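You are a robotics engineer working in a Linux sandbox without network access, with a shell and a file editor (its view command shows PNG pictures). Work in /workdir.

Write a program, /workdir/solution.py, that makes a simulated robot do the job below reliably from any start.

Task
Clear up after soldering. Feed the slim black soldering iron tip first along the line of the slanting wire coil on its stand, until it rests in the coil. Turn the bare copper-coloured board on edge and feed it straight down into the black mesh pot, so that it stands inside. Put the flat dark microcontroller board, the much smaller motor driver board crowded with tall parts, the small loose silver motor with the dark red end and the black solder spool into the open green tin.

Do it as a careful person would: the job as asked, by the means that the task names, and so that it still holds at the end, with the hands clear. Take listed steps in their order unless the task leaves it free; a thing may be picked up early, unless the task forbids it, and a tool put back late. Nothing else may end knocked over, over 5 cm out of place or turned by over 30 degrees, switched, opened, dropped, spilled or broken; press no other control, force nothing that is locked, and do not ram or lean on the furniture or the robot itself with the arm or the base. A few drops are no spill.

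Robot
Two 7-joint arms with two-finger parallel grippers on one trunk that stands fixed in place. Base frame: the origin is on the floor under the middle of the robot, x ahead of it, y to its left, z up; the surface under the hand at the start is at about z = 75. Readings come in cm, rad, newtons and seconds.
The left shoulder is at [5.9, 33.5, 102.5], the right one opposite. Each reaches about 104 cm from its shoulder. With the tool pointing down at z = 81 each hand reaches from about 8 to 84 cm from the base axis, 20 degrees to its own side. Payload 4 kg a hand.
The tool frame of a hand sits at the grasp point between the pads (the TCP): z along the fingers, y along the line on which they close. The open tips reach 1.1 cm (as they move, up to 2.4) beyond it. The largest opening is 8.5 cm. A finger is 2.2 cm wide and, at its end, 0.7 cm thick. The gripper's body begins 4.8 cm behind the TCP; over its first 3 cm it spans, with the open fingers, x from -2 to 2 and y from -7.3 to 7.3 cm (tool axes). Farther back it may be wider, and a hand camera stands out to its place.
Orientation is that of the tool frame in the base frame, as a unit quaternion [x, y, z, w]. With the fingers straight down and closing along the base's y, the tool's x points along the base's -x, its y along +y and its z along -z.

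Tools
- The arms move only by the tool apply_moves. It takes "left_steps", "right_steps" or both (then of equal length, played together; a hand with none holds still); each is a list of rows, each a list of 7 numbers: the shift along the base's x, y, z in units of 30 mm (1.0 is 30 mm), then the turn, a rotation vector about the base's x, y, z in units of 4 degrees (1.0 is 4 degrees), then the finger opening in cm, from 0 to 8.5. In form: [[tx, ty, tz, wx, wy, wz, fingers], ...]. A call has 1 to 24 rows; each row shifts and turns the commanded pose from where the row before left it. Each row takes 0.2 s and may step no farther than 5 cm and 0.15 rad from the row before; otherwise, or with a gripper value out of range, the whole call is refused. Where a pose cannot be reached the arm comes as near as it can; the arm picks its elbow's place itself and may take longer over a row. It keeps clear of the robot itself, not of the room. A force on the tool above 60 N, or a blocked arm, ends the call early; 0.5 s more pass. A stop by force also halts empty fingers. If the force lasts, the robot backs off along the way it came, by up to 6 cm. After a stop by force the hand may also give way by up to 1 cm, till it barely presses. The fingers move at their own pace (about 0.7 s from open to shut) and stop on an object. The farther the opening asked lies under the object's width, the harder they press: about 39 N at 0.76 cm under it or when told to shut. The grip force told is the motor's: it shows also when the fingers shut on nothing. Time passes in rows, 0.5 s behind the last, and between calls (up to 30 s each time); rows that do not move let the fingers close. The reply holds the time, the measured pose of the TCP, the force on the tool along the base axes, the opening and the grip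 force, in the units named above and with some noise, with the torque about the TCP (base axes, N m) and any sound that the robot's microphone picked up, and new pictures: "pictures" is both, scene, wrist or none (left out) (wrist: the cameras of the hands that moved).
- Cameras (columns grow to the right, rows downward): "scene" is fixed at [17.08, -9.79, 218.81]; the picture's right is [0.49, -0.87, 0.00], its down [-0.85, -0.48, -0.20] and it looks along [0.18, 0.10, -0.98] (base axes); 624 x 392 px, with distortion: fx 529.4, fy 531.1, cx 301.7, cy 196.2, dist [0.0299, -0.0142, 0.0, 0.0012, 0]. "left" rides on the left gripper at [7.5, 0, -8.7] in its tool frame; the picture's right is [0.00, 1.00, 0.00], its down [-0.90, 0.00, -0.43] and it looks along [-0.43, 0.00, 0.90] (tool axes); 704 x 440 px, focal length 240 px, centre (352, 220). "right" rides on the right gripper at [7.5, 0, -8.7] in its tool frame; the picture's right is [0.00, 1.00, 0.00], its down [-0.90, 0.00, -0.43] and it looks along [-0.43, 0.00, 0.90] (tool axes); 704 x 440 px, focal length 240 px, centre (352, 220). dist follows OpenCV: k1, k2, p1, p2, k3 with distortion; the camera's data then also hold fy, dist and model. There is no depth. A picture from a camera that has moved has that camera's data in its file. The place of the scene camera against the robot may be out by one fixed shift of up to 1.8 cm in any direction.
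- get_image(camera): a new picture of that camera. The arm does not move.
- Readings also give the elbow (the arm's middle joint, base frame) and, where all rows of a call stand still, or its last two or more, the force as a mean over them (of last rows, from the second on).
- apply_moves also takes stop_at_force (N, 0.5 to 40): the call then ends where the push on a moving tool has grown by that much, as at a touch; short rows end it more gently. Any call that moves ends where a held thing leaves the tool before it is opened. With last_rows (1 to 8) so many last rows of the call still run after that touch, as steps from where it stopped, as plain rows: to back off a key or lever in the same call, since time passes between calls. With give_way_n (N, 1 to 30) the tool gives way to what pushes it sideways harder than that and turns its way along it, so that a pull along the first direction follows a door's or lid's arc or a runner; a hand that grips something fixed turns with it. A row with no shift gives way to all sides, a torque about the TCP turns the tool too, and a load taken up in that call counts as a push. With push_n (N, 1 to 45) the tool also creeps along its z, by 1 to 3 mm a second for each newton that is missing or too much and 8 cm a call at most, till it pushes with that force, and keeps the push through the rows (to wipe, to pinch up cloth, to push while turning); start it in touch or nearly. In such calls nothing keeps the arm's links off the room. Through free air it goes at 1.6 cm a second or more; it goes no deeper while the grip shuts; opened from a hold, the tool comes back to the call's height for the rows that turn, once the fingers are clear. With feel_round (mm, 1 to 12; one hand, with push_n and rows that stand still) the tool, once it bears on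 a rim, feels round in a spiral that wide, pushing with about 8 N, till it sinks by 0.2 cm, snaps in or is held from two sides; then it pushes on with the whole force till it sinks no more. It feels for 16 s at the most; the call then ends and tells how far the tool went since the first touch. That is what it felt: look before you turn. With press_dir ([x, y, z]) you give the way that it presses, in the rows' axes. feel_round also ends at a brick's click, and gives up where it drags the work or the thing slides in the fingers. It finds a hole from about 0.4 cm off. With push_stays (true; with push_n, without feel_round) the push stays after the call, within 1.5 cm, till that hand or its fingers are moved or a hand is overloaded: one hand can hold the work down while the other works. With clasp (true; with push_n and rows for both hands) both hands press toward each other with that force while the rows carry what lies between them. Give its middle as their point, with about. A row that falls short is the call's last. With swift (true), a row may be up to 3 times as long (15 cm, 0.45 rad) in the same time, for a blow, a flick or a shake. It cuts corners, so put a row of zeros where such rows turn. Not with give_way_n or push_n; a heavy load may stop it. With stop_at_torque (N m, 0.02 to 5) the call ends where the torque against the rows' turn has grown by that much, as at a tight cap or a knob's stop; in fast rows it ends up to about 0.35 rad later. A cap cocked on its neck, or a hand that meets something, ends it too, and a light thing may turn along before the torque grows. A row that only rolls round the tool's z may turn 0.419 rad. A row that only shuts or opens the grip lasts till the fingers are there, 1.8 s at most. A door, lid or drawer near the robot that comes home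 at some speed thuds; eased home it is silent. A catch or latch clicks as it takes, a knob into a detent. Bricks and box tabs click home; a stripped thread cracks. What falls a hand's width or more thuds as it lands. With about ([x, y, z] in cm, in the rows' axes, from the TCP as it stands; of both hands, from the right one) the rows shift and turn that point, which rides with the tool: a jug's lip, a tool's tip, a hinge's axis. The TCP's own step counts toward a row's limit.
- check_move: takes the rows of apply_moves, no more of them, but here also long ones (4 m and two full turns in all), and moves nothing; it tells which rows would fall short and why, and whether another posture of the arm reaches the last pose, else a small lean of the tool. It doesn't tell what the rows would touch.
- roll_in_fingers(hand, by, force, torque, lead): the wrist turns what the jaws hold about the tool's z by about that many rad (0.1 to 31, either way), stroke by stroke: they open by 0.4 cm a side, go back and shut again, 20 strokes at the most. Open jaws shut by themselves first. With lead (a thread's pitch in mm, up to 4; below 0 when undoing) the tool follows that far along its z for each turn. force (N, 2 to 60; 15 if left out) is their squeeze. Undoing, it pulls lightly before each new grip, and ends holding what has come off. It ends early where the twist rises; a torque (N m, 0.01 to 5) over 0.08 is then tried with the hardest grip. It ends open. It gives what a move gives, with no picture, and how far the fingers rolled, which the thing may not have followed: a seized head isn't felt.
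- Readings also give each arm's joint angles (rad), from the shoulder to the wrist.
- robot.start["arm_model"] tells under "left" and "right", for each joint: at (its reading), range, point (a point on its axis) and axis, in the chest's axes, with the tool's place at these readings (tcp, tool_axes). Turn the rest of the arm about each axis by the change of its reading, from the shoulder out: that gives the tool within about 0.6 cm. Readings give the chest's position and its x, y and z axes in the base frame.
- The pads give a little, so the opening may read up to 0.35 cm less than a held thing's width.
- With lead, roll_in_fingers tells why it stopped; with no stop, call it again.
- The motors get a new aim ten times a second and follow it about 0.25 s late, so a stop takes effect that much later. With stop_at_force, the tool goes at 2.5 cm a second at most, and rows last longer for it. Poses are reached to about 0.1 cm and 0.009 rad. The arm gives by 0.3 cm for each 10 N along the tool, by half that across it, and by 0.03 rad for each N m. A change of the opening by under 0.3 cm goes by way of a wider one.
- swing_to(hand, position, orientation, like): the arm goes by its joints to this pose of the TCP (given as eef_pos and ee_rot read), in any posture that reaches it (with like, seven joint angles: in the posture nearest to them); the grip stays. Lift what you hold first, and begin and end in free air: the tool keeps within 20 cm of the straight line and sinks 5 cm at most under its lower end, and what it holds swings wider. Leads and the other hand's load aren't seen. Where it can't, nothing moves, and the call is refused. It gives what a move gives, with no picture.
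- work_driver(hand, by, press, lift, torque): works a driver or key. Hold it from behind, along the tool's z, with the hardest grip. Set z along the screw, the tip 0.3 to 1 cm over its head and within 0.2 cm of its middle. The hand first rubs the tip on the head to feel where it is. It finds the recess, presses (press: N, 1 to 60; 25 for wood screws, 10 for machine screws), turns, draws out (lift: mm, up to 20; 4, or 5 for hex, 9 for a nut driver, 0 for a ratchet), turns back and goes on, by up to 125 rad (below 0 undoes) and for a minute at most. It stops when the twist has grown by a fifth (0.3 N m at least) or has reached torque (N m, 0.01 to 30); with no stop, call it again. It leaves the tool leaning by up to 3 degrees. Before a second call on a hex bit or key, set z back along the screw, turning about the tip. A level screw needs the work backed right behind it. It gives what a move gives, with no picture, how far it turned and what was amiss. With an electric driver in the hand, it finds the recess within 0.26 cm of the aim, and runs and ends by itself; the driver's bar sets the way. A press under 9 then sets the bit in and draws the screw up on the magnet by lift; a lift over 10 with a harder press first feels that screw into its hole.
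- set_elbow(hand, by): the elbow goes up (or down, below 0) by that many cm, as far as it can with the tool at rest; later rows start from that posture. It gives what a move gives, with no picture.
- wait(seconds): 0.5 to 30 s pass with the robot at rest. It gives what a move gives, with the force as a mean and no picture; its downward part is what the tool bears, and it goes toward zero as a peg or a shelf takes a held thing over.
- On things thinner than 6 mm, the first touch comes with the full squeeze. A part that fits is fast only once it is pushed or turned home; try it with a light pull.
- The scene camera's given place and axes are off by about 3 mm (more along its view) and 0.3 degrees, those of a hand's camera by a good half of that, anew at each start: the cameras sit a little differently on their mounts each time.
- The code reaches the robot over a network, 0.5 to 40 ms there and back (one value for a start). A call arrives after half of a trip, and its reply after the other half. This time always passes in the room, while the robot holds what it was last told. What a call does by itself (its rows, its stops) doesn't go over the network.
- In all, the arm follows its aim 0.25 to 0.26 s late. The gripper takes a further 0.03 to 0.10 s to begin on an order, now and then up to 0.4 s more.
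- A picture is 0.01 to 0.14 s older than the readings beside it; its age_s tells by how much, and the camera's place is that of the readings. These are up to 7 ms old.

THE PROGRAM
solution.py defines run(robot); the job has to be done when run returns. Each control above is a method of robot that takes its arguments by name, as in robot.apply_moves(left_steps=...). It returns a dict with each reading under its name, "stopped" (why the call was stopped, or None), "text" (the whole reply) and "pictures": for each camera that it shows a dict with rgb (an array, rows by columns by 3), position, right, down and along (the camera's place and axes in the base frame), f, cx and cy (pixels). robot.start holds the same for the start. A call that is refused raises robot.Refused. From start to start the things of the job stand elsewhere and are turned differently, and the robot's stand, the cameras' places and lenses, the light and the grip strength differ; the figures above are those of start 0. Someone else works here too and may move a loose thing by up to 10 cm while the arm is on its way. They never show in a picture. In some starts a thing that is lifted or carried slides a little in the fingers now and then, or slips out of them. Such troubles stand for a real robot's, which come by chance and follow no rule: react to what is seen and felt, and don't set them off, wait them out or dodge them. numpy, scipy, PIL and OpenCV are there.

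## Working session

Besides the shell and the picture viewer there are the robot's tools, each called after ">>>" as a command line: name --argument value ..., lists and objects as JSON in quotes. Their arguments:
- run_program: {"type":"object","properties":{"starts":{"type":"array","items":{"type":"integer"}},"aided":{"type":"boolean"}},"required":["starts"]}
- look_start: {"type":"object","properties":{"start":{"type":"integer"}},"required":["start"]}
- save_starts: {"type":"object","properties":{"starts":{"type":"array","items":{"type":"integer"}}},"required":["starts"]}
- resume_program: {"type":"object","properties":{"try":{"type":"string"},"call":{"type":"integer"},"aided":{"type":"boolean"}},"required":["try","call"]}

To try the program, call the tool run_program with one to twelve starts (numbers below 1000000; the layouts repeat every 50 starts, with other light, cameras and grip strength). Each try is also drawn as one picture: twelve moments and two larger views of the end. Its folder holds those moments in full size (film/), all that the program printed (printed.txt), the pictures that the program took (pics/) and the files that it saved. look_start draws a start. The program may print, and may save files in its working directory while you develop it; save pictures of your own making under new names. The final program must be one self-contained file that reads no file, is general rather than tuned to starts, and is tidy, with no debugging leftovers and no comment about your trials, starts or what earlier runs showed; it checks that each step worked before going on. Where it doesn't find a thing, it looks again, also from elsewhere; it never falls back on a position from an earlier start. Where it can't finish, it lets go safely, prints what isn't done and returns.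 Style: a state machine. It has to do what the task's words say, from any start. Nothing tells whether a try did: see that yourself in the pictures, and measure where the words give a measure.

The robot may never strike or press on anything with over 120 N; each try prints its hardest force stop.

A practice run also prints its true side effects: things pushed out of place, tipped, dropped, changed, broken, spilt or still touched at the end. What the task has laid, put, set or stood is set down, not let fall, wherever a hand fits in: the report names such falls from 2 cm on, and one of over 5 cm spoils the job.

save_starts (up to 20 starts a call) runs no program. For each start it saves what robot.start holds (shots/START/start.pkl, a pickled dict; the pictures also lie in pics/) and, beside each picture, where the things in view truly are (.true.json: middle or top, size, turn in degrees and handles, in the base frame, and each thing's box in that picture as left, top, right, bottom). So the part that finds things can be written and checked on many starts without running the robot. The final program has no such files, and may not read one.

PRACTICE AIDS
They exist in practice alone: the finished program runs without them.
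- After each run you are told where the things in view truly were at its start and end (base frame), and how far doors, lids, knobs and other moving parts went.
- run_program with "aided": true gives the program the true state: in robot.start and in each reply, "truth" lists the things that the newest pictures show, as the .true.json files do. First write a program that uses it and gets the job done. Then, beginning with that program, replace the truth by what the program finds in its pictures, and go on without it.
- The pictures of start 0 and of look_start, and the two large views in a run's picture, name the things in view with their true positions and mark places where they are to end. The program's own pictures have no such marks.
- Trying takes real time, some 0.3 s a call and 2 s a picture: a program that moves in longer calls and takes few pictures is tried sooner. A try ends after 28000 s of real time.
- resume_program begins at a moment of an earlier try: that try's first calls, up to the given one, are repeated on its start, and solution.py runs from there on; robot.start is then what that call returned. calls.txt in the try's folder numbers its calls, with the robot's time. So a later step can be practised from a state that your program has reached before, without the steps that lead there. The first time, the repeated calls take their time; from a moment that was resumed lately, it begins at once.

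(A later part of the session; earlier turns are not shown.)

```bash
cd /workdir; cat src/e_world.py src/z_dev.py build.sh tools/plan.py
```

```text
# ---------------------------------------------------------------- what is known, and planning

PARTS = ('controller', 'driver', 'motor', 'spool')
HOVER = 10.0                                    # a grasp begins this far back along the fingers
CARRY = BENCH + 6.0                             # height of a carried thing's underside
SLOTS = {'controller': (-4.2, 0.0), 'driver': (2.0, 3.6), 'motor': (2.0, -3.8), 'spool': (5.5, 0.0)}


def models_of(name):
    return [model for model in MODELS if model.name == name]


def crowding(room):
    return np.inf if room < 0.1 else 2.5 * max(0.0, 1.3 - room) ** 2


def coil_pose(stand, out=0.0, roll=0.0):
    """The iron on the coil's line, with its tip `out` short of the seat."""
    top = turn(COIL_AXIS, roll) @ np.cross(COIL_AXIS, [0, 1, 0])
    R = np.column_stack([-COIL_AXIS, np.cross(top, -COIL_AXIS), top])
    return stand @ Pose(COIL_SEAT + out * COIL_AXIS - R @ IRON_TIP, R)


def load_of(match, grasp):
    return Load(match.model, grasp.tool.inverse(), grasp.width)


class World:
    """Where the things are thought to be, and what the hands can do among them."""

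    def __init__(self):
        self.things = {}                        # name -> Match
        self.clutter = np.zeros((0, 3))         # points on everything else that rises from the bench
        self.free_spots = np.zeros((0, 2))      # bare places on the bench

    def obstacles(self, without=(), extra=()):
        return Obstacles([m for name, m in self.things.items() if name not in without] + list(extra), self.clutter)

    def in_tin(self, point):
        tin = self.things.get('tin')
        return bool(tin) and bool(np.all(abs(tin.pose.local(point)[:2]) < np.array(tin.model.size[:2]) / 2 - 0.5))

    def floor_at(self, name, point):
        return TIN_FLOOR if name != 'tin' and self.in_tin(point) else BENCH

    def seated_iron(self):
        return Match(models_of('iron')[0], coil_pose(self.things['stand'].pose), 1.0)

    def unclaimed(self, name):
        """Tells the places that no other small thing takes up."""
        def allowed(xs, ys):
            free = np.ones(xs.shape, bool)
            for other, match in self.things.items():
                if other != name and other in (*PARTS, 'stand') and name in PARTS:
                    free &= np.hypot(xs - match.pose.p[0], ys - match.pose.p[1]) > 0.45 * min(match.model.size[:2]) + 0.8
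            return free
        return allowed

    def spot(self, name, views, around, radius):
        """The best match for a thing within this radius, in any of its resting positions."""
        matches = []
        unclaimed = self.unclaimed(name)
        half = radius + max(model.radius for model in models_of(name)) + 1.5
        evidence = Evidence(views, (*(around[:2] - half), *(around[:2] + half)), 14 if radius < 5 else 8)
        for model in models_of(name):
            for match in evidence.search(model, self.floor_at(name, around), 1, lambda xs, ys: unclaimed(xs, ys)
                                         & (np.hypot(xs - around[0], ys - around[1]) < radius)):
                floor = self.floor_at(name, match.pose.p)
                matches.append(evidence.polish(model, *match.pose.p[:2], match.pose.yaw, floor))
        return max((m for m in matches if m.seen > 0.45), key=lambda m: m.score / m.model.sure, default=None)

    def update(self, match):
        """Takes a new sighting; tells how far the thing is from where it was thought to be."""
        old = self.things.get(match.model.name)
        if old is None or old.model is not match.model:
            self.things[match.model.name] = match
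            return np.inf
        turned = wrap(match.pose.yaw - old.pose.yaw, match.model.period) if match.model.period else 0.0
        pose = standing(*match.pose.p[:2], old.pose.yaw + turned, match.pose.p[2])
        self.things[match.model.name] = replace(match, pose=pose)
        return float(np.linalg.norm(pose.p - old.pose.p) + abs(np.radians(turned)) * max(match.model.size) / 2)

    def map_clutter(self, views, evidence):
        """Notes what else is on the bench, and where it is bare."""
        cloud = stereo_points(views)
        plane = evidence.plane(BENCH + 0.3)
        rows, cols = np.nonzero(np.hypot(plane['edge'], plane['edge45']) > 0.45)
        litter = np.column_stack([evidence.grid.xs[cols], evidence.grid.ys[rows], np.full(len(rows), BENCH)])
        for match in self.things.values():
            cloud = cloud[solid_distance(match.model, match.pose.local(cloud)) > 2.0]
            litter = litter[solid_distance(match.model, match.pose.local(litter)) > 2.0]
        self.clutter = cloud
        among = cv2.convexHull(np.array([m.pose.p[:2] for m in self.things.values()], np.float32))
        spots = np.array([s for s in itertools.product(np.arange(36.0, 72, 2), np.arange(-30.0, 45, 2))
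                          if cv2.pointPolygonTest(among, s, True) > 1.0]).reshape(-1, 2)
        self.free_spots = spots[cKDTree(litter[:, :2]).query_ball_point(spots, 4.5, return_length=True) < 12]

    def route(self, hand, goal):
        """Waypoints that bring the hand to the goal clear of everything, or None."""
        start, obstacles = hand.pose, self.obstacles()
        opening = hand.load.width if hand.load else max(hand.width, hand.aim)
        ends = [(pose, obstacles.room(pose, opening, hand.load) - 0.1) for pose in (start, goal)]
        floor = min(BENCH + 4, *(lowest_point(pose, opening, hand.load) for pose in (start, goal))) - 0.4

        def passable(pose, margin):
            needed = min(margin, *(room + 0.2 * (pose.gap(end) @ np.array([1, 0.15])) for end, room in ends))
            return lowest_point(pose, opening, hand.load) > floor and obstacles.room(pose, opening, hand.load) >= needed

        def at(pose, z):
            return pose.shifted((z - pose.p[2]) * UP)

        top = max(start.p[2], goal.p[2])
        detours = [[], [Pose(start.p, goal.R)], [Pose(goal.p, start.R)]]
        for z in top + np.array([0.0, 3, 6, 10, 15]):
            detours += [[at(start, z)], [at(goal, z)], [at(start, z), at(goal, z)]]
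        for x, y, z in itertools.product((42, 52), hand.sign * np.array([8, 20, 34]), (top, top + 5, top + 11)):
            hub = np.array([x, y, z], float)
            detours += [[Pose(hub, start.R)], [Pose(hub, goal.R)], [Pose(hub, start.R), Pose(hub, goal.R)],
                        [start.back(6), Pose(hub, start.R), Pose(hub, goal.R), goal.back(6)]]

        def effort(vias):
            chain = [start, *vias, goal]
            rise = max(pose.p[2] for pose in chain) - top
            return sum(a.gap(b)[0] + 1 for a, b in zip(chain, chain[1:])) + (3 * rise if hand.load else 0)

        detours = sorted((v for v in detours if all(np.isfinite(hand.strain(pose)) for pose in v)), key=effort)
        checks = 0
        for margin, vias in itertools.product((2.0, 0.9), detours):
            chain = [start, *vias, goal]
            if all(passable(pose, margin) for a, b in zip(chain, chain[1:]) for pose in hand.between(a, b, 1.2, 5)):
                if hand.can_follow(chain[1:]):
                    return chain[1:]
                checks += 1
                if checks > 10:
                    break
        return None

    def look_poses(self, hand, point, distance, azimuth):
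        """Poses that put a point in the clear part of the picture, the best first."""
        obstacles, options = self.obstacles(), []
        for offset, pitch, extra in itertools.product((0, 25, -25, 50, -50, 90, -90), (0, 15, -15, 30, 45), (0, 5, 12)):
            R = pointing_down(azimuth + offset, pitch)
            pose = Pose(point - R @ (CAMERA.p + (distance + extra) * unit([-0.16, 0, 1])), R)
            cost = abs(offset) / 50 + abs(pitch) / 25 + extra / 6 + hand.strain(pose)
            if np.isfinite(cost) and obstacles.room(pose, 8.5, hand.load) > 2.0 \
                    and lowest_point(pose, 0.0, hand.load) > CARRY - 0.1:
                options.append((cost, pose))
        return [pose for _, pose in sorted(options, key=lambda o: o[0])]

    @staticmethod
    def lift(obstacles, tool, load, height):
        """The roomier way to raise a thing by this much: straight up or along the fingers."""
        ways = [UP, tool.R[:, 2] / tool.R[2, 2]]
        rooms = [min(obstacles.room(tool.shifted(way * h), load.width, load) for h in np.linspace(1, height, 4)) for way in ways]
        best = int(rooms[1] > rooms[0] + 0.2)
        return tool.shifted(ways[best] * height), rooms[best]

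    def picks(self, hand, match, obstacles, suits=None):
        """The grasps of a thing that this hand can make, as (cost, grasp), the best first."""
        options = []
        for grasp in GRASPS[match.model.name]:
            tool = match.pose @ grasp.tool
            cost = grasp.cost + hand.strain(tool) + hand.strain(tool.back(HOVER))
            if np.isfinite(cost) and (suits is None or suits(grasp)):
                cost += crowding(min(obstacles.room(tool.back(d), grasp.opening) for d in (0, 1.5, 3, 6)))
                cost += crowding(obstacles.room(tool.back(HOVER), grasp.opening) - 0.7)
                if np.isfinite(cost):
                    options.append((cost, grasp))
        return sorted(options, key=lambda o: o[0])

    @staticmethod
    def place_cost(hand, load, place, obstacles):
        """What it takes to lower a load straight down to this place and open the fingers."""
        tool = place @ load.pose.inverse()
        cost = hand.strain(tool) + hand.strain(tool.back(HOVER))
        for height in (0, 1.2, 2.5, 4, 6):
            if np.isfinite(cost):
                room = obstacles.room(tool.shifted(height * UP), min(load.width + 0.6, 8.5), load)
                cost += crowding(room) * (0.5 if height == 0 else 0.1)
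        return cost

    def tin_place(self, hand, load):
        """The best free place in the tin for a load, as (cost, pose), or None."""
        tin, obstacles = self.things['tin'].pose, self.obstacles(without=[load.model.name])
        slot, outline_points = SLOTS[load.model.name], corners(bounds(load.model))
        yaws = np.arange(0, 360, 30 if load.model.round else 45)
        options = []
        for x, y, yaw in itertools.product(np.arange(-6.4, 6.5, 0.4), np.arange(-4.4, 4.5, 0.4), yaws):
            options.append((0.7 * np.hypot(x - slot[0], y - slot[1]), x, y, yaw))
        spans = {yaw: abs(outline_points @ turn(UP, 0 if load.model.round else yaw).T).max(axis=0) for yaw in yaws}
        best = None
        for bias, x, y, yaw in sorted(options):
            if best and bias > best[0]:
                break
            if abs(x) + spans[yaw][0] < 7.8 and abs(y) + spans[yaw][1] < 5.8:
                place = tin @ standing(x, y, yaw, TIN_FLOOR - BENCH)
                cost = bias + self.place_cost(hand, load, place, obstacles)
                if cost < (best[0] if best else np.inf):
                    best = cost, place
        return best

    def bench_place(self, hand, load, near, good=None):
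        """A bare place on the bench for a load, well away from the other things, or None."""
        name = load.model.name
        obstacles = self.obstacles(without=[name], extra=[self.seated_iron()] if name != 'iron' else [])
        gaps = cKDTree(obstacles.points[obstacles.points[:, 2] < BENCH + 14, :2]).query(self.free_spots)[0]
        gaps = gaps - np.hypot(*load.model.size[:2]) / 2
        ranks = np.linalg.norm(self.free_spots - near[:2], axis=1) / 10 + np.maximum(4 - gaps, 0)
        for k in np.argsort(ranks):
            if gaps[k] > -1.5:
                places = [standing(*self.free_spots[k], yaw) for yaw in range(0, 360, 30)]
                costs = [self.place_cost(hand, load, place, obstacles) + hand.pose.gap(place @ load.pose.inverse())[1] / 180
                         for place in places]
                for j in np.argsort(costs)[:6]:
                    if costs[j] < 2.5 and (good is None or good(Match(load.model, places[j], 1.0), obstacles)):
                        return places[j]
        return None

    def feed_cost(self, hand, load, roll):
        """What it takes to feed the iron into the coil, with the hand rolled about the coil's line."""
        obstacles, stand = self.obstacles(without=['iron', 'stand']), self.things['stand'].pose
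        tools = [coil_pose(stand, out, roll) @ load.pose.inverse() for out in (0, 2, 5, 8)]
        room = min(obstacles.room(tool, 2.4, load) for tool in [*tools, tools[0].back(4)])
        return abs(roll) / 25 + crowding(room) + sum(hand.strain(tool) for tool in tools) / 2


def hand_over_poses(centre, swing, load, overlap):
    """Both hands' poses with the board between them, its free end raised toward the right."""
    board = load.pose
    end = -np.sign(board.R[:, 1] @ -UP)         # the end that points away from the giving hand's wrist
    toward = turn(UP, swing) @ np.array([0, -np.cos(np.radians(40)), np.sin(np.radians(40))])
    across = unit(np.cross(end * toward, UP))
    R = np.column_stack([across, end * toward, np.cross(across, end * toward)])
    giver = Pose(centre, R) @ board.inverse()
    return giver, taking_pose(giver @ board, end, overlap)


def taking_pose(board, end, overlap):
    """The pose that takes one end of the board by its faces."""
    z = -end * board.R[:, 1]
    x = board.R[:, 0] * np.sign(board.R[0, 0])
    return Pose(board.apply([0, 0, 0.08]) - z * (3.3 - overlap + tip_reach(0.16)), np.column_stack([x, np.cross(z, x), z]))



# ---- development tracing
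import pickle, time, traceback, functools
TR={'tin':'battery tin','board':'copper perfboard','pot':'pen pot','stand':'iron stand','iron':'cordless soldering iron','controller':'microcontroller board','driver':'motor driver board','motor':'small brushed motor','spool':'solder spool'}
class Spy:
    def __init__(s,robot):
        s.r=robot; s.start=robot.start; s.Refused=robot.Refused; s.log=[]; s.n=0; s.files=0; s.truth={}; s.last=robot.start; s.state=''; s.job=None; s.note(robot.start); s.t0=time.process_time()
    def note(s,rep):
        for x in rep.get('truth') or []:
            k=x['name']+('_top' if 'top' in x else ''); o=s.truth.get(k)
            if o and k in TR.values() and 'centre' in x and np.linalg.norm(np.subtract(o['centre'],x['centre']))>0.25 and x['centre'][2]<82 and not any(h.load and TR[h.load.model.name]==k for h in s.job.hands): print('   TRUTH',k,o['centre'],'->',x['centre'],x['yaw'],x.get('tilt'))
            s.truth[k]=x
        if 'clock' in rep: s.last=rep
        return rep
    def apply_moves(s,**k):
        s.n+=1; rep=s.note(s.r.apply_moves(**k)); h='left' if 'left_steps' in k else 'right'
        if rep['stopped']: print(f"   [{s.n}] {rep['clock']} {h} {rep['stopped'][:60]} p{rep[h+'_eef_pos']} F{rep[h+'_contact_force']} w{rep[h+'_grip_width']}")
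        for w in ('thud','click','crack','sound','heard'):
            if w in rep['text']: i=rep['text'].index(w); print('   SOUND',rep['text'][max(0,i-30):i+60].replace('\n',' ')); break
        return rep
    def check_move(s,**k):
        s.n+=1; rep=s.r.check_move(**k)
        if 'short' in rep['text']: print(f'   [{s.n}] check',rep['text'][:170])
        return rep
    def get_image(s,camera):
        s.n+=1; rep=s.note(s.r.get_image(camera=camera)); pic=dict(rep['pictures'][camera]); pic['png']=cv2.imencode('.png',pic.pop('rgb'))[1]
        h=s.job.left if camera=='left' else s.job.right
        s.log.append(dict(tag=s.state,n=s.n,cam=camera,pic=pic,truth=dict(s.truth),width=h.width,tool=(h.pose.p,h.pose.R),mount=(h.mount.p,h.mount.R),colour=h.bench_colour,subject=s.job.subject,
            load=h.load and (MODELS.index(h.load.model),h.load.pose.p,h.load.pose.R,h.load.width),things={k:(MODELS.index(m.model),m.pose.p,m.pose.R) for k,m in s.job.world.things.items()}))
        if len(s.log)>=70: s.flush()
        return rep
    def flush(s):
        pickle.dump(s.log,open(f'log{s.files:02d}.pkl','wb')); s.files+=1; s.log=[]
def trace(spy):
    def state(n):
        f=getattr(Job,n)
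        def g(self):
            spy.state=n; print(f'[{spy.n}] {n} {self.step}/{self.subject} t={spy.last["clock"]} cpu={time.process_time()-spy.t0:.0f}'); return f(self)
        setattr(Job,n,g)
    for n in 'survey move_aside take_iron feed_iron check_iron take_board hand_over feed_board check_board take_part place_part check_part recover final_check finish'.split(): state(n)
    def show(m):
        if m is None: return 'None'
        t=spy.truth.get(TR[m.model.name]); e=''
        if t and spy.start.get('truth'): e=f" err {(m.pose.p[:2]-t['centre'][:2]).round(2)} {wrap(m.pose.yaw-t['yaw']-90*(m.model.name=='iron'),m.model.period or 1):.1f}"
        return f'{m.model.name}#{MODELS.index(m.model)} {m.score:.2f} seen {m.seen:.2f} {m.pose.p.round(2)} {m.pose.yaw:.0f}{e}'
    def after(cls,n,say):
        f=getattr(cls,n)
        def g(*a,**k):
            r=f(*a,**k); say(r,*a); return r
        setattr(cls,n,g)
    after(World,'spot',lambda r,w,name,views,around,radius: print(f'   [{spy.n}] spot r{radius} v{len(views)}',show(r)))
    def mapped(r,w,*a):
        for m in w.things.values(): print('   survey',show(m))
        pickle.dump((w.clutter,w.free_spots),open('clutter.pkl','wb')); print('   clutter',len(w.clutter),'spots',len(w.free_spots))
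    after(World,'map_clutter',mapped)
    after(Job,'calibrate',lambda r,j,h,p: print('   mount',h.side,h.mount.p.round(2),np.degrees(Rotation.from_matrix(h.mount.R).as_rotvec()).round(2)))
    after(Job,'in_place',lambda r,j,h,n,v: print(f'   [{spy.n}] in_place',n,r))
    after(Hand,'fingers',lambda r,h,o: print(f"   [{spy.n}] fingers {h.side} {o:.2f} w{h.width} g{spy.last[h.side+'_grip_force']} F{spy.last[h.side+'_contact_force']} p{h.pose.p} z{h.pose.R[:,2].round(2)} az{h.azimuth(h.pose):.0f}"))
    after(Sight,'in_grip',lambda r,s,tool,load,marks: print(f'   [{spy.n}] in_grip {r[1]:.2f} moved',(r[0].pose.p-load.pose.p).round(2),round(r[0].pose.gap(load.pose)[1],1)))
def run(robot):
    spy=Spy(robot); trace(spy); job=spy.job=Job(spy)
    try: job.run()
    except Exception: traceback.print_exc(); print(traceback.format_exc())
    spy.flush()
    for k in TR.values():
        t=spy.truth.get(k)
        if t and k in (TR['iron'],TR['board']): print('END',k,t['centre'],t['yaw'],t.get('tilt'))
    print('setbacks',{k:v for k,v in job.setbacks.items() if v},'done',len(job.done),'\n'+'.\n'*0)
#!/bin/bash
cd /workdir/src
cat a_head.py b_models.py b2_shapes.py c_vision.py d_arm.py e_world.py f_job.py > ../prog.py
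if [ "$1" = final ]; then cp ../prog.py ../solution.py; else cat ../prog.py z_dev.py > ../solution.py; fi
cd .. && python3 -c "import solution"
# offline dry run of the planner on true layouts
from tools.eye import *
from tools.lay2 import layout
class Fake:
    class Refused(Exception): pass
    start={'left_eef_pos':[40,42,106],'right_eef_pos':[40,-42,106],'left_ee_rot':[1,0,0,0],'right_ee_rot':[1,0,0,0],'left_grip_width':3,'right_grip_width':3}
    def check_move(s,**k): return {}
def put(h,p): h.readings[h.side+'_eef_pos']=p.p; h.readings[h.side+'_ee_rot']=Rotation.from_matrix(p.R).as_quat()
def desc(h,g,m): t=m.pose@g.tool; return f'{h.side[0]} az{h.azimuth(t):.0f} lean{np.degrees(np.arccos(-t.R[2,2])):.0f} w{g.width} o{g.opening:.1f}'
def dry(s):
    T=layout(s); J=Job(Fake()); W=J.world; t0=time.time()
    if 'pen pot' not in T and 'pen pot_top' in T: T['pen pot']=dict(centre=T['pen pot_top']['top'],yaw=0)
    if any(v not in T for v in TR.values()): return
    for n in TR: W.things[n]=Match(models_of(n)[0],standing(*tpose(T,n)),1)
    dx,dy=W.things['iron'].pose.p[:2]-(38.8,-8.8)
    W.clutter=np.vstack([segment((53.3,53.3,98),(63.9,58.5,98),0.7),segment((63.9,58.5,95),(80,58,92),0.7),segment((72,10,81),(76,27,81),.7),segment((72,10,78),(76,27,78),.7),segment((67,-38,78),(68,-52,78),.7)])+(dx,dy,0)
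    among=cv2.convexHull(np.array([m.pose.p[:2] for m in W.things.values()],np.float32))
    W.free_spots=np.array([q for q in itertools.product(np.arange(36.0,57+dx,2),np.arange(-30.0,45,2)) if cv2.pointPolygonTest(among,q,True)>1.0])
    o=f'{s}: '
    for _ in range(20):
        try: st=J.choose().__name__
        except Trouble as e: o+=f'TROUBLE {J.step} {e}; '; J.setbacks[J.step]+=1; continue
        n=J.subject
        if st=='final_check': break
        m=W.things[n]
        if st=='move_aside':
            J.set_aside.add(n); w=J.aside_way(n,J.hands)
            if not w: o+=f'NOASIDE {n}; '; continue
            W.things[n]=Match(m.model,w[2],1); o+=f'ASIDE {n} {w[0].side[0]} {w[2].p[:2]}; '; continue
        c,h,g=J.best_way(n,[J.hand]); o+=f'{n[:3]} {c:.1f} {desc(h,g,m)}'; J.done.add(n)
        if n=='iron': W.things[n]=W.seated_iron()
        elif n=='board': del W.things[n]
        else:
            pl=W.tin_place(h,load_of(m,g)); W.things[n]=Match(m.model,pl[1],1); o+=' @%.1f,%.1f'%tuple(W.things['tin'].pose.local(pl[1].p)[:2])
        o+='; '
    print(o,f'{time.time()-t0:.0f}s',flush=True)
if __name__=='__main__':
    for s in sys.argv[1:]: dry(int(s))
```

```bash
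cd /workdir; cat src/f_job.py
```

```text
# ---------------------------------------------------------------- the job

STEPS = ('iron', 'board', *PARTS)
TRIES = 7                                       # setbacks after which a step is given up
OVERLAP = 1.25                                  # how far the pads reach over the board's faces
SURVEY_ROWS = ((45, 116, 12, (49, 38, 27, 16, 5)),          # camera x, z, pitch and the stops in y
               (56, 116, 14, (0.5, 10.5, 21.5, 32.5, 43.5, 53)),
               (64, 119, 22, (49, 38, 27, 16, 5)))


class Job:
    """The state machine: each state is a method that does its part and returns the next state."""

    def __init__(self, robot):
        readings = dict(robot.start)
        self.robot = robot
        self.hands = self.left, self.right = Hand(robot, 'left', readings), Hand(robot, 'right', readings)
        self.world = World()
        self.done = set()
        self.setbacks = dict.fromkeys(('survey', *STEPS), 0)
        self.step = 'survey'                    # the step that is under way
        self.subject = None                     # the thing that is being moved for it
        self.hand = self.left                   # the hand that moves it
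        self.lost = None                        # where a thing was when it left the fingers
        self.set_aside = set()
        self.final_checks = 0

    def run(self):
        state = self.survey
        while state:
            try:
                state = state()
            except (Trouble, self.robot.Refused) as trouble:
                print(f'{self.step}: {trouble}')
                self.setbacks[self.step] += 1
                if isinstance(trouble, Dropped):
                    self.lost = trouble.match
                state = self.recover if self.setbacks[self.step] < TRIES + 3 else self.finish

    # ------------------------------------------------------------ moving and looking

    def other(self, hand):
        return self.right if hand is self.left else self.left

    def travel(self, hand, goal):
        route = self.world.route(hand, goal)
        if route is None:
            raise Trouble(f'no clear way for the {hand.side} hand')
        hand.move(*route)

    def park(self, hand):
        if hand.pose.gap(hand.home)[0] > 2:
            self.travel(hand, hand.home)

    def begin(self, hand):
        """Gives the bench to one hand."""
        self.park(self.other(hand))
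        self.hand = hand

    def look_at(self, hand, point, distance, azimuth):
        for pose in self.world.look_poses(hand, point, distance, azimuth)[:4]:
            route = self.world.route(hand, pose)
            if route:
                hand.move(*route)
                return hand.look()
        raise Trouble(f'the {hand.side} hand finds no place to look from')

    def inspect(self, hand, match, azimuths=None):
        """Close pictures of the place where a thing should be."""
        rise, distance = {'tin': (2, 25), 'pot': (9.8, 18), 'iron': (0, 22)}.get(match.model.name, (1, 20))
        point = np.array([*match.pose.p[:2], BENCH + rise])
        return [self.look_at(hand, point, distance, azimuth) for azimuth in azimuths or [hand.azimuth(hand.pose)]]

    def scan(self, hand, stops):
        """Pictures from high above, where nothing is in the way."""
        views = []
        for x, y, z, pitch in stops:
            R = pointing_down(0, pitch)
            pose = Pose(np.array([x, y, z], float) - R @ CAMERA.p, R)
            if views:
                hand.move(pose)
            else:
                self.travel(hand, pose)
            views.append(hand.look())
        return views

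    def scan_bench(self):
        views = {}
        for hand in self.hands:
            self.begin(hand)
            views[hand] = self.scan(hand, [(x, y * hand.sign, z, pitch) for x, z, pitch, ys in SURVEY_ROWS for y in ys])
        return views

    def verify(self, name, evidence, hand=None):
        """Goes through the likely places of a thing, and looks closely at each until it is found."""
        candidates = [m for model in models_of(name) for m in evidence.search(model, count=3, allowed=self.world.unclaimed(name))]
        for candidate in sorted(candidates, key=lambda m: -m.score / m.model.sure)[:4]:
            if candidate.score < 0.6 * candidate.model.sure:
                break
            looker = hand or (self.left if candidate.pose.p[1] > -12 else self.right)
            self.begin(looker)
            self.world.things[name] = candidate
            if self.world.look_poses(looker, candidate.pose.p, 20, 0):
                match = self.world.spot(name, self.inspect(looker, candidate, (-35, 35)), candidate.pose.p, 3)
                if match and match.sure:
                    self.world.things[name] = match
                    return True
            del self.world.things[name]
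        return False

    def seek(self, name, around, hand):
        """Looks for a thing that isn't where it was: round that place, then over the whole bench."""
        x, y = np.clip(around[0], 48, 62), np.clip(around[1] * hand.sign, -4, 42) * hand.sign
        self.begin(hand)
        views = self.scan(hand, [(x - 4, y - 8, 116, 12), (x - 4, y + 8, 116, 12), (x + 2, y, 117, 20)])
        area = (*np.maximum(around[:2] - 25, WORK_AREA[:2]), *np.minimum(around[:2] + 25, WORK_AREA[2:]))
        if self.verify(name, Evidence(views, area, 6), hand if hand.load else None):
            return
        if not hand.load and self.verify(name, Evidence(sum(self.scan_bench().values(), []), WORK_AREA, 6)):
            return
        raise Trouble(f'the {name} is not to be found')

    def follow(self, hand, name, views):
        """Finds a thing again in new pictures; tells how far it is from where it was thought to be."""
        around = self.world.things[name].pose.p
        for radius in (2.5, 14):
            match = self.world.spot(name, views, around, radius)
            if match and match.sure:
                return self.world.update(match)
        hand.move(hand.pose.back(3))
        self.seek(name, around, hand)
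        self.begin(hand)
        return np.inf

    def locate(self, hand, name, azimuths=None):
        """Looks closely at a thing until it is found where it was expected."""
        for _ in range(4):
            if self.follow(hand, name, self.inspect(hand, self.world.things[name], azimuths)) < 1.5:
                return self.world.things[name]
        raise Trouble(f'the {name} is not to be pinned down')

    def in_place(self, hand, name, view):
        """Whether a thing still shows where it was, if only in part."""
        match = self.world.things[name]
        x, y, z = match.pose.p
        half = match.model.radius + 2
        again = Evidence([view], (x - half, y - half, x + half, y + half), 12).polish(match.model, x, y, match.pose.yaw, z)
        turned = np.radians(wrap(again.pose.yaw - match.pose.yaw)) * match.model.radius if match.model.period else 0
        return again.score > 0.8 * match.model.sure and np.hypot(again.pose.gap(match.pose)[0], turned) < 0.45

    # ------------------------------------------------------------ picking up and setting down

    def pick(self, hand, name, choose, height):
        """Takes a thing with the grasp that `choose` names for its place, and lifts it."""
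        self.begin(hand)
        for _ in range(5):
            grasp = choose()
            hand.aim = grasp.opening
            self.travel(hand, (self.world.things[name].pose @ grasp.tool).back(HOVER))
            if self.follow(hand, name, [hand.look()]) > 0.8:
                continue
            hand.move((self.world.things[name].pose @ grasp.tool).back(4.5))
            if self.follow(hand, name, [hand.look()]) < 0.6:
                break
        else:
            raise Trouble(f'the {name} does not stay put')
        match = self.world.things[name]
        tool = match.pose @ grasp.tool
        hand.settle(tool.back(4.5))
        blocked = hand.creep(tool.back(0.7), 0.5, 3.0)
        if not blocked:
            hand.settle(tool.back(0.7))
            hand.creep(tool.back(-0.4 if name == 'board' else 0), 0.1, 2.0)
        if blocked or hand.pose.p[2] > tool.p[2] + 0.45:
            raise Trouble(f'the fingers met something beside the {name}')
        hand.fingers(max(grasp.width - 0.8, 0))
        if abs(hand.width - grasp.width + 0.05) > 0.5:
            hand.fingers(grasp.opening)
            raise Trouble(f'the fingers missed the {name}')
        tool = hand.pose
        held = tool @ grasp.tool.inverse()
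        offset = match.pose.p - held.p
        held = standing(*(held.p + offset - tool.R[:, 1] * (offset @ tool.R[:, 1]))[:2], held.yaw, match.pose.p[2])
        hand.load = Load(match.model, tool.inverse() @ held, hand.width)
        del self.world.things[name]
        lifted = self.world.lift(self.world.obstacles(), tool, hand.load, height)[0]
        hand.play(hand.rows(hand.between(tool, lifted, 1.0, 5, eased=True)))

    def set_down(self, hand, place):
        """Lowers the load onto a place from above it, lets go and draws back."""
        load = hand.load
        tool = place @ load.pose.inverse()
        hand.settle(tool.shifted((hand.pose.p[2] - tool.p[2]) * UP))
        hand.creep(tool.shifted(1.0 * UP), 0.5, 2.5) or hand.creep(tool.shifted(-0.8 * UP), 0.15, 2.0)
        if hand.pose.p[2] > tool.p[2] + 1.3:
            raise Trouble(f'the {load.model.name} met something on its way down')
        hand.let_go(0.6)
        self.world.things[load.model.name] = Match(load.model, place, 1.0)
        self.withdraw(hand, HOVER)

    def withdraw(self, hand, distance):
        """Takes the hand out from among the things, along the fingers or straight up."""
        obstacles, tool = self.world.obstacles(), hand.pose
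        ways = [-tool.R[:, 2], UP]
        rooms = [sum(min(obstacles.room(tool.shifted(way * d), hand.width, hand.load), 1) for d in np.linspace(0.5, distance, 10))
                 - 5 * np.isinf(hand.strain(tool.shifted(way * distance))) for way in ways]
        way = ways[int(rooms[1] > rooms[0] + 0.3)]
        hand.play(hand.rows(hand.between(tool, tool.shifted(way * distance), 1.5, 5, eased=True)))

    def above(self, hand, place):
        return (place @ hand.load.pose.inverse()).shifted((CARRY - place.p[2]) * UP)

    # ------------------------------------------------------------ ways to do each step

    def ways(self, name, match, obstacles):
        """The grasps that lead on to a thing's goal, as (cost, hand, grasp), the best first."""
        if name == 'iron':
            return sorted(((cost + feed, self.left, grasp) for cost, grasp in self.world.picks(self.left, match, obstacles)
                           for feed in [min(self.world.feed_cost(self.left, load_of(match, grasp), r) for r in (0, 15, -15))]
                           if np.isfinite(feed)), key=lambda o: o[0])
        if name == 'board':
            return [(cost, self.left, grasp) for cost, grasp in self.world.picks(self.left, match, obstacles, lambda g: g.width < 6)]
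        return self.any_ways(match, obstacles)

    def any_ways(self, match, obstacles):
        return sorted(((cost + (0.5 if hand is self.right else 0), hand, grasp) for hand in self.hands
                       for cost, grasp in self.world.picks(hand, match, obstacles)), key=lambda o: o[0])

    def best_way(self, name, hands):
        """The best way to take a thing to its goal now, as (cost, hand, grasp), or None."""
        match = self.world.things[name]
        ways = [way for way in self.ways(name, match, self.world.obstacles(without=[name])) if way[1] in hands]
        if name not in PARTS:
            return ways[0] if ways else None
        best, judged = None, {}
        for cost, hand, grasp in ways:
            if best and cost > best[0] - 1.0 or len(judged) > 8:
                break
            kind = hand.side, round(grasp.width, 1), *np.round(grasp.tool.R[2], 2)
            if kind not in judged:
                judged[kind] = self.world.tin_place(hand, load_of(match, grasp))
            if judged[kind] and (best is None or cost + judged[kind][0] < best[0]):
                best = cost + judged[kind][0], hand, grasp
        return best

    def chooser(self, name, hand):
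        def choose():
            way = self.best_way(name, [hand])
            if way is None:
                raise Trouble(f'the {name} has gone where the {hand.side} hand cannot take it')
            return way[2]
        return choose

    def shut_in_by_iron(self):
        """A thing that could hardly be taken once the iron's handle stands out over it."""
        for name in STEPS[1:]:
            match = self.world.things.get(name)
            if match and name not in self.set_aside and match.pose.gap(self.world.things['stand'].pose)[0] < 16:
                later = self.world.obstacles(without=STEPS, extra=[self.world.seated_iron()])
                costs = [min((way[0] for way in self.any_ways(match, obstacles)), default=np.inf)
                         for obstacles in (self.world.obstacles(without=[name]), later)]
                if costs[1] > max(costs[0] + 1.5, 3.0):
                    return name
        return None

    # ------------------------------------------------------------ states

    def survey(self):
        """Finds the things and the clutter round them, and how the cameras sit."""
        for hand in self.hands:
            hand.aim = 0.3
            hand.move(hand.pose.shifted(max(0, hand.home.p[2] - hand.pose.p[2]) * UP), hand.home)
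        views = self.scan_bench()
        for hand in self.hands:
            hand.bench_colour = bench_colour(views[hand])
            for view in views[hand]:
                view.correct(hand.mount, hand.bench_colour)
        everything = sum(views.values(), [])
        evidence = Evidence(everything, WORK_AREA, 6)
        self.world = World()
        names = ('tin', 'pot', 'stand', 'board', 'iron', 'motor', 'spool', 'controller', 'driver')
        for name in names:
            match = evidence.search(models_of(name)[0], allowed=self.world.unclaimed(name))[0]
            if match.score > 0.6 * match.model.sure:
                self.world.things[name] = match
        self.world.map_clutter(everything, evidence)
        for hand, name in ((self.right, 'board'), (self.left, 'stand')):
            if name in self.world.things:
                self.calibrate(hand, self.world.things[name].pose.p)
                for view in views[hand]:
                    view.correct(hand.mount, hand.bench_colour)
        evidence = Evidence(everything, WORK_AREA, 6)
        for name in names:
            match = self.world.things.pop(name, None)
            if match and match.sure:
                self.world.things[name] = evidence.polish(match.model, *match.pose.p[:2], match.pose.yaw, BENCH)
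            else:
                self.verify(name, evidence)
        return self.choose

    def calibrate(self, hand, point):
        self.begin(hand)
        views = [self.look_at(hand, point, distance, azimuth - 20 * hand.sign)
                 for distance, azimuth in ((27, -70), (20, -20), (27, 30), (20, 90))]
        mount, matched = calibrate(views, point)
        if matched > 30:
            hand.mount = mount

    def choose(self):
        """Takes up the first step that is still open, or what has to be moved for it."""
        things = self.world.things
        waiting = [s for s in STEPS if s not in self.done and self.setbacks[s] < TRIES]
        if not waiting:
            return self.final_check
        self.step = self.subject = waiting[0]
        for name in (self.step, {'iron': 'stand', 'board': 'pot'}.get(self.step, 'tin')):
            if name not in things and not self.verify(name, Evidence(sum(self.scan_bench().values(), []), WORK_AREA, 6)):
                self.setbacks[self.step] += 2
                raise Trouble(f'the {name} is not to be found')
        if self.step == 'iron':
            self.subject = self.shut_in_by_iron()
            if self.subject:
                return self.move_aside
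        for name in waiting if self.step in PARTS else waiting[:1]:
            way = self.best_way(name, self.hands) if name in things else None
            if way and way[0] < 6 + self.setbacks[self.step]:
                self.step, self.subject, self.hand = name, name, way[1]
                return {'iron': self.take_iron, 'board': self.take_board}.get(name, self.take_part)
        match = things[self.step]
        neighbours = sorted((n for n in waiting[1:] if n in things and things[n].pose.gap(match.pose)[0] < 13),
                            key=lambda n: things[n].pose.gap(match.pose)[0])
        for name in (self.step, *neighbours):
            if name not in self.set_aside and self.aside_way(name, self.hands):
                self.subject = name
                return self.move_aside
        self.set_aside.clear()
        raise Trouble('no grasp has room')

    def aside_way(self, name, hands):
        """How to put a thing where the left hand takes it with ease, as (hand, grasp, place), or None."""
        match = self.world.things[name]

        def handy(there, obstacles):
            return any(cost < 1.5 and hand is self.left for cost, hand, _ in self.ways(name, there, obstacles))

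        ways = [way for way in self.any_ways(match, self.world.obstacles(without=[name])) if way[1] in hands]
        for _, hand, grasp in ways[:4]:
            place = self.world.bench_place(hand, load_of(match, grasp), match.pose.p, handy)
            if place:
                return hand, grasp, place
        return None

    def move_aside(self):
        """Puts a thing on a bare place of the bench, to clear the way or to pass it across."""
        name = self.subject
        self.set_aside.add(name)
        way = self.aside_way(name, self.hands)
        if way is None:
            return self.choose
        hand, place = way[0], None

        def choose():
            nonlocal place
            again = self.aside_way(name, [hand])
            if again is None:
                raise Trouble(f'the {name} has gone where the {hand.side} hand cannot take it')
            place = again[2]
            return again[1]

        self.pick(hand, name, choose, CARRY - BENCH)
        self.travel(hand, self.above(hand, place))
        self.set_down(hand, place)
        self.locate(hand, name)
        return self.choose

    def take_iron(self):
        self.begin(self.left)
        self.locate(self.left, 'stand', (-60, 0, 60))
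        self.pick(self.left, 'iron', self.chooser('iron', self.left), 3.0)
        return self.feed_iron

    def feed_iron(self):
        hand = self.left
        for _ in range(4):
            stand = self.world.things['stand'].pose
            roll = min((0, 15, -15, 30, -30), key=lambda r: self.world.feed_cost(hand, hand.load, r))

            def tool(out):
                return coil_pose(stand, out, roll) @ hand.load.pose.inverse()

            self.travel(hand, tool(COIL_LENGTH + 2.0))
            hand.settle(tool(COIL_LENGTH + 1.2), 0.05)
            hand.look()
            hand.creep(tool(-0.5), 0.2, 2.0)
            hand.look()
            if (hand.pose.p - tool(0).p) @ stand.R @ COIL_AXIS < 0.8:
                hand.let_go(1.2)
                self.world.things['iron'] = self.world.seated_iron()
                hand.play(hand.rows(hand.between(hand.pose, hand.pose.back(7), 1.2, 5, eased=True)))
                return self.check_iron
            hand.play(hand.rows(hand.between(hand.pose, tool(COIL_LENGTH + 2.0), 0.6, 5)))
            self.locate(hand, 'stand', (45, 110))
        raise Trouble('the iron does not go into the coil')

    def check_iron(self):
        self.left.look()
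        self.inspect(self.left, self.world.things['stand'], (20,))
        self.done.add('iron')
        return self.choose

    def take_board(self):
        self.pick(self.left, 'board', self.chooser('board', self.left), 3.0)
        return self.hand_over

    def hand_over(self):
        """Passes the board to the right hand, which takes it by its faces and so can stand it on edge."""
        left, right, obstacles = self.left, self.right, self.world.obstacles()
        options = []
        for spot, z, swing in itertools.product(self.world.free_spots[::2], (81.5, 84, 87, 91), (0, 20, -20)):
            giver, taker = hand_over_poses(np.array([*spot, z]), swing, left.load, OVERLAP)
            cost = (z - 81) / 3 + abs(swing) / 40 + giver.gap(left.pose)[0] / 30 + left.strain(giver) + right.strain(taker) \
                + left.strain(giver.back(6)) + right.strain(taker.back(7))
            options.append((cost, giver, taker))
        for cost, giver, taker in sorted(options, key=lambda o: o[0]):
            if np.isfinite(cost) and lowest_point(giver, 6.5, left.load) > BENCH + 1.5 \
                    and min(obstacles.room(giver.back(d), 6.5, left.load) for d in (0, 6)) > 2.5 \
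                    and min(obstacles.room(taker.back(d), 2.0) for d in (0, 7)) > 2.5:
                break
        else:
            raise Trouble('no room to hand the board over')
        right.aim = 2.0
        self.travel(right, taker.back(14))
        self.travel(left, giver)
        view = left.look()
        model = left.load.model
        left.load, score = Sight(view, (left.pose @ left.load.pose).p).in_grip(left.pose, left.load, model.marks)
        if score < model.sure:
            raise Trouble('the board does not show between the fingers')
        board = left.pose @ left.load.pose
        taker = taking_pose(board, np.sign(board.R[2, 1]), OVERLAP)
        right.move(taker.back(3))
        right.settle(taker.back(3))
        right.look()
        if right.creep(taker, 0.5, 3.0):
            raise Trouble('the right hand met the board')
        right.settle(taker)
        right.fingers(0)
        if right.width < 0.08:
            right.fingers(2.0)
            raise Trouble('the right hand missed the board')
        right.load = Load(model, right.pose.inverse() @ board, right.width)
        left.let_go(1.5)
        left.play(left.rows(left.between(left.pose, left.pose.back(6), 1.5, 5, eased=True)))
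        left.look()
        self.begin(right)
        return self.feed_board

    def feed_board(self):
        hand = self.right
        below = (hand.load.pose.apply(corners(bounds(hand.load.model))))[:, 2].max()
        for _ in range(4):
            pot = self.world.things['pot']
            obstacles = self.world.obstacles(without=['pot'])
            middle = hand.load.pose.p[0]

            def tool(azimuth, height):
                R = pointing_down(azimuth)
                return Pose(np.array([*pot.pose.p[:2], height + below]) - R[:, 0] * middle * 0.5, R)

            rim = BENCH + pot.model.size[2]
            azimuth = min(range(-120, 151, 15), key=lambda a: abs(a) / 90 + hand.strain(tool(a, POT_FLOOR))
                          + hand.strain(tool(a, rim + 1.5)) + crowding(obstacles.room(tool(a, POT_FLOOR), 0.8) - 0.5))
            self.travel(hand, tool(azimuth, rim + 1.5))
            if self.follow(hand, 'pot', [hand.look()]) < 0.8:
                break
        else:
            raise Trouble('the pot does not stay put')
        pot = self.world.things['pot']
        hand.settle(tool(azimuth, rim + 1.0))
        if not hand.creep(tool(azimuth, POT_FLOOR + 2.5), 0.5, 2.0):
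            hand.settle(tool(azimuth, POT_FLOOR + 2.5))
            hand.creep(tool(azimuth, POT_FLOOR - 0.6), 0.15, 2.0)
        if hand.pose.p[2] - below > POT_FLOOR + 1.5:
            raise Trouble('the board met something on its way into the pot')
        hand.let_go(0.5)
        hand.play(hand.rows(hand.between(hand.pose, hand.pose.back(9), 1.0, 5, eased=True)))
        return self.check_board

    def check_board(self):
        self.right.look()
        self.done.add('board')
        return self.choose

    def take_part(self):
        hand, name = self.hand, self.subject
        self.pick(hand, name, self.chooser(name, hand), CARRY - BENCH)
        return self.place_part

    def place_part(self):
        hand = self.hand
        for _ in range(4):
            found = self.world.tin_place(hand, hand.load)
            if found is None:
                raise Trouble(f'no place in the tin suits this hold on the {self.subject}')
            self.travel(hand, self.above(hand, found[1]))
            if self.in_place(hand, 'tin', hand.look()):
                self.set_down(hand, found[1])
                return self.check_part
            self.locate(hand, 'tin')
        raise Trouble('the tin does not stay put')

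    def check_part(self):
        views = self.inspect(self.hand, self.world.things['tin'])
        self.follow(self.hand, 'tin', views)
        self.follow(self.hand, self.subject, views)
        if not self.world.in_tin(self.world.things[self.subject].pose.p):
            raise Trouble('it does not lie in the tin')
        self.done.add(self.subject)
        return self.choose

    def recover(self):
        """Draws the hands back, puts down what they hold and finds what was dropped."""
        for hand in self.hands:
            if lowest_point(hand.pose, hand.width, hand.load) < CARRY - 0.5:
                self.withdraw(hand, 6)
        for hand in self.hands:
            if hand.load:
                self.put_down(hand)
        if self.lost:
            name, place = self.lost.model.name, self.lost.pose.p
            self.lost = None
            self.set_aside.discard(name)
            self.seek(name, place, self.hand)
        return self.survey if self.step == 'survey' else self.choose

    def put_down(self, hand):
        self.begin(hand)
        place = self.world.bench_place(hand, hand.load, hand.pose.p)
        if place is None:
            raise Trouble('no place to put the load down')
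        self.travel(hand, self.above(hand, place))
        self.set_down(hand, place)

    def final_check(self):
        return self.finish

    def finish(self):
        for hand in self.hands:
            try:
                self.park(hand)
            except (Trouble, self.robot.Refused) as trouble:
                print(trouble)
        left_over = [step for step in STEPS if step not in self.done]
        print('Not done: ' + ', '.join(left_over) if left_over else 'All done.')


def run(robot):
    Job(robot).run()
```

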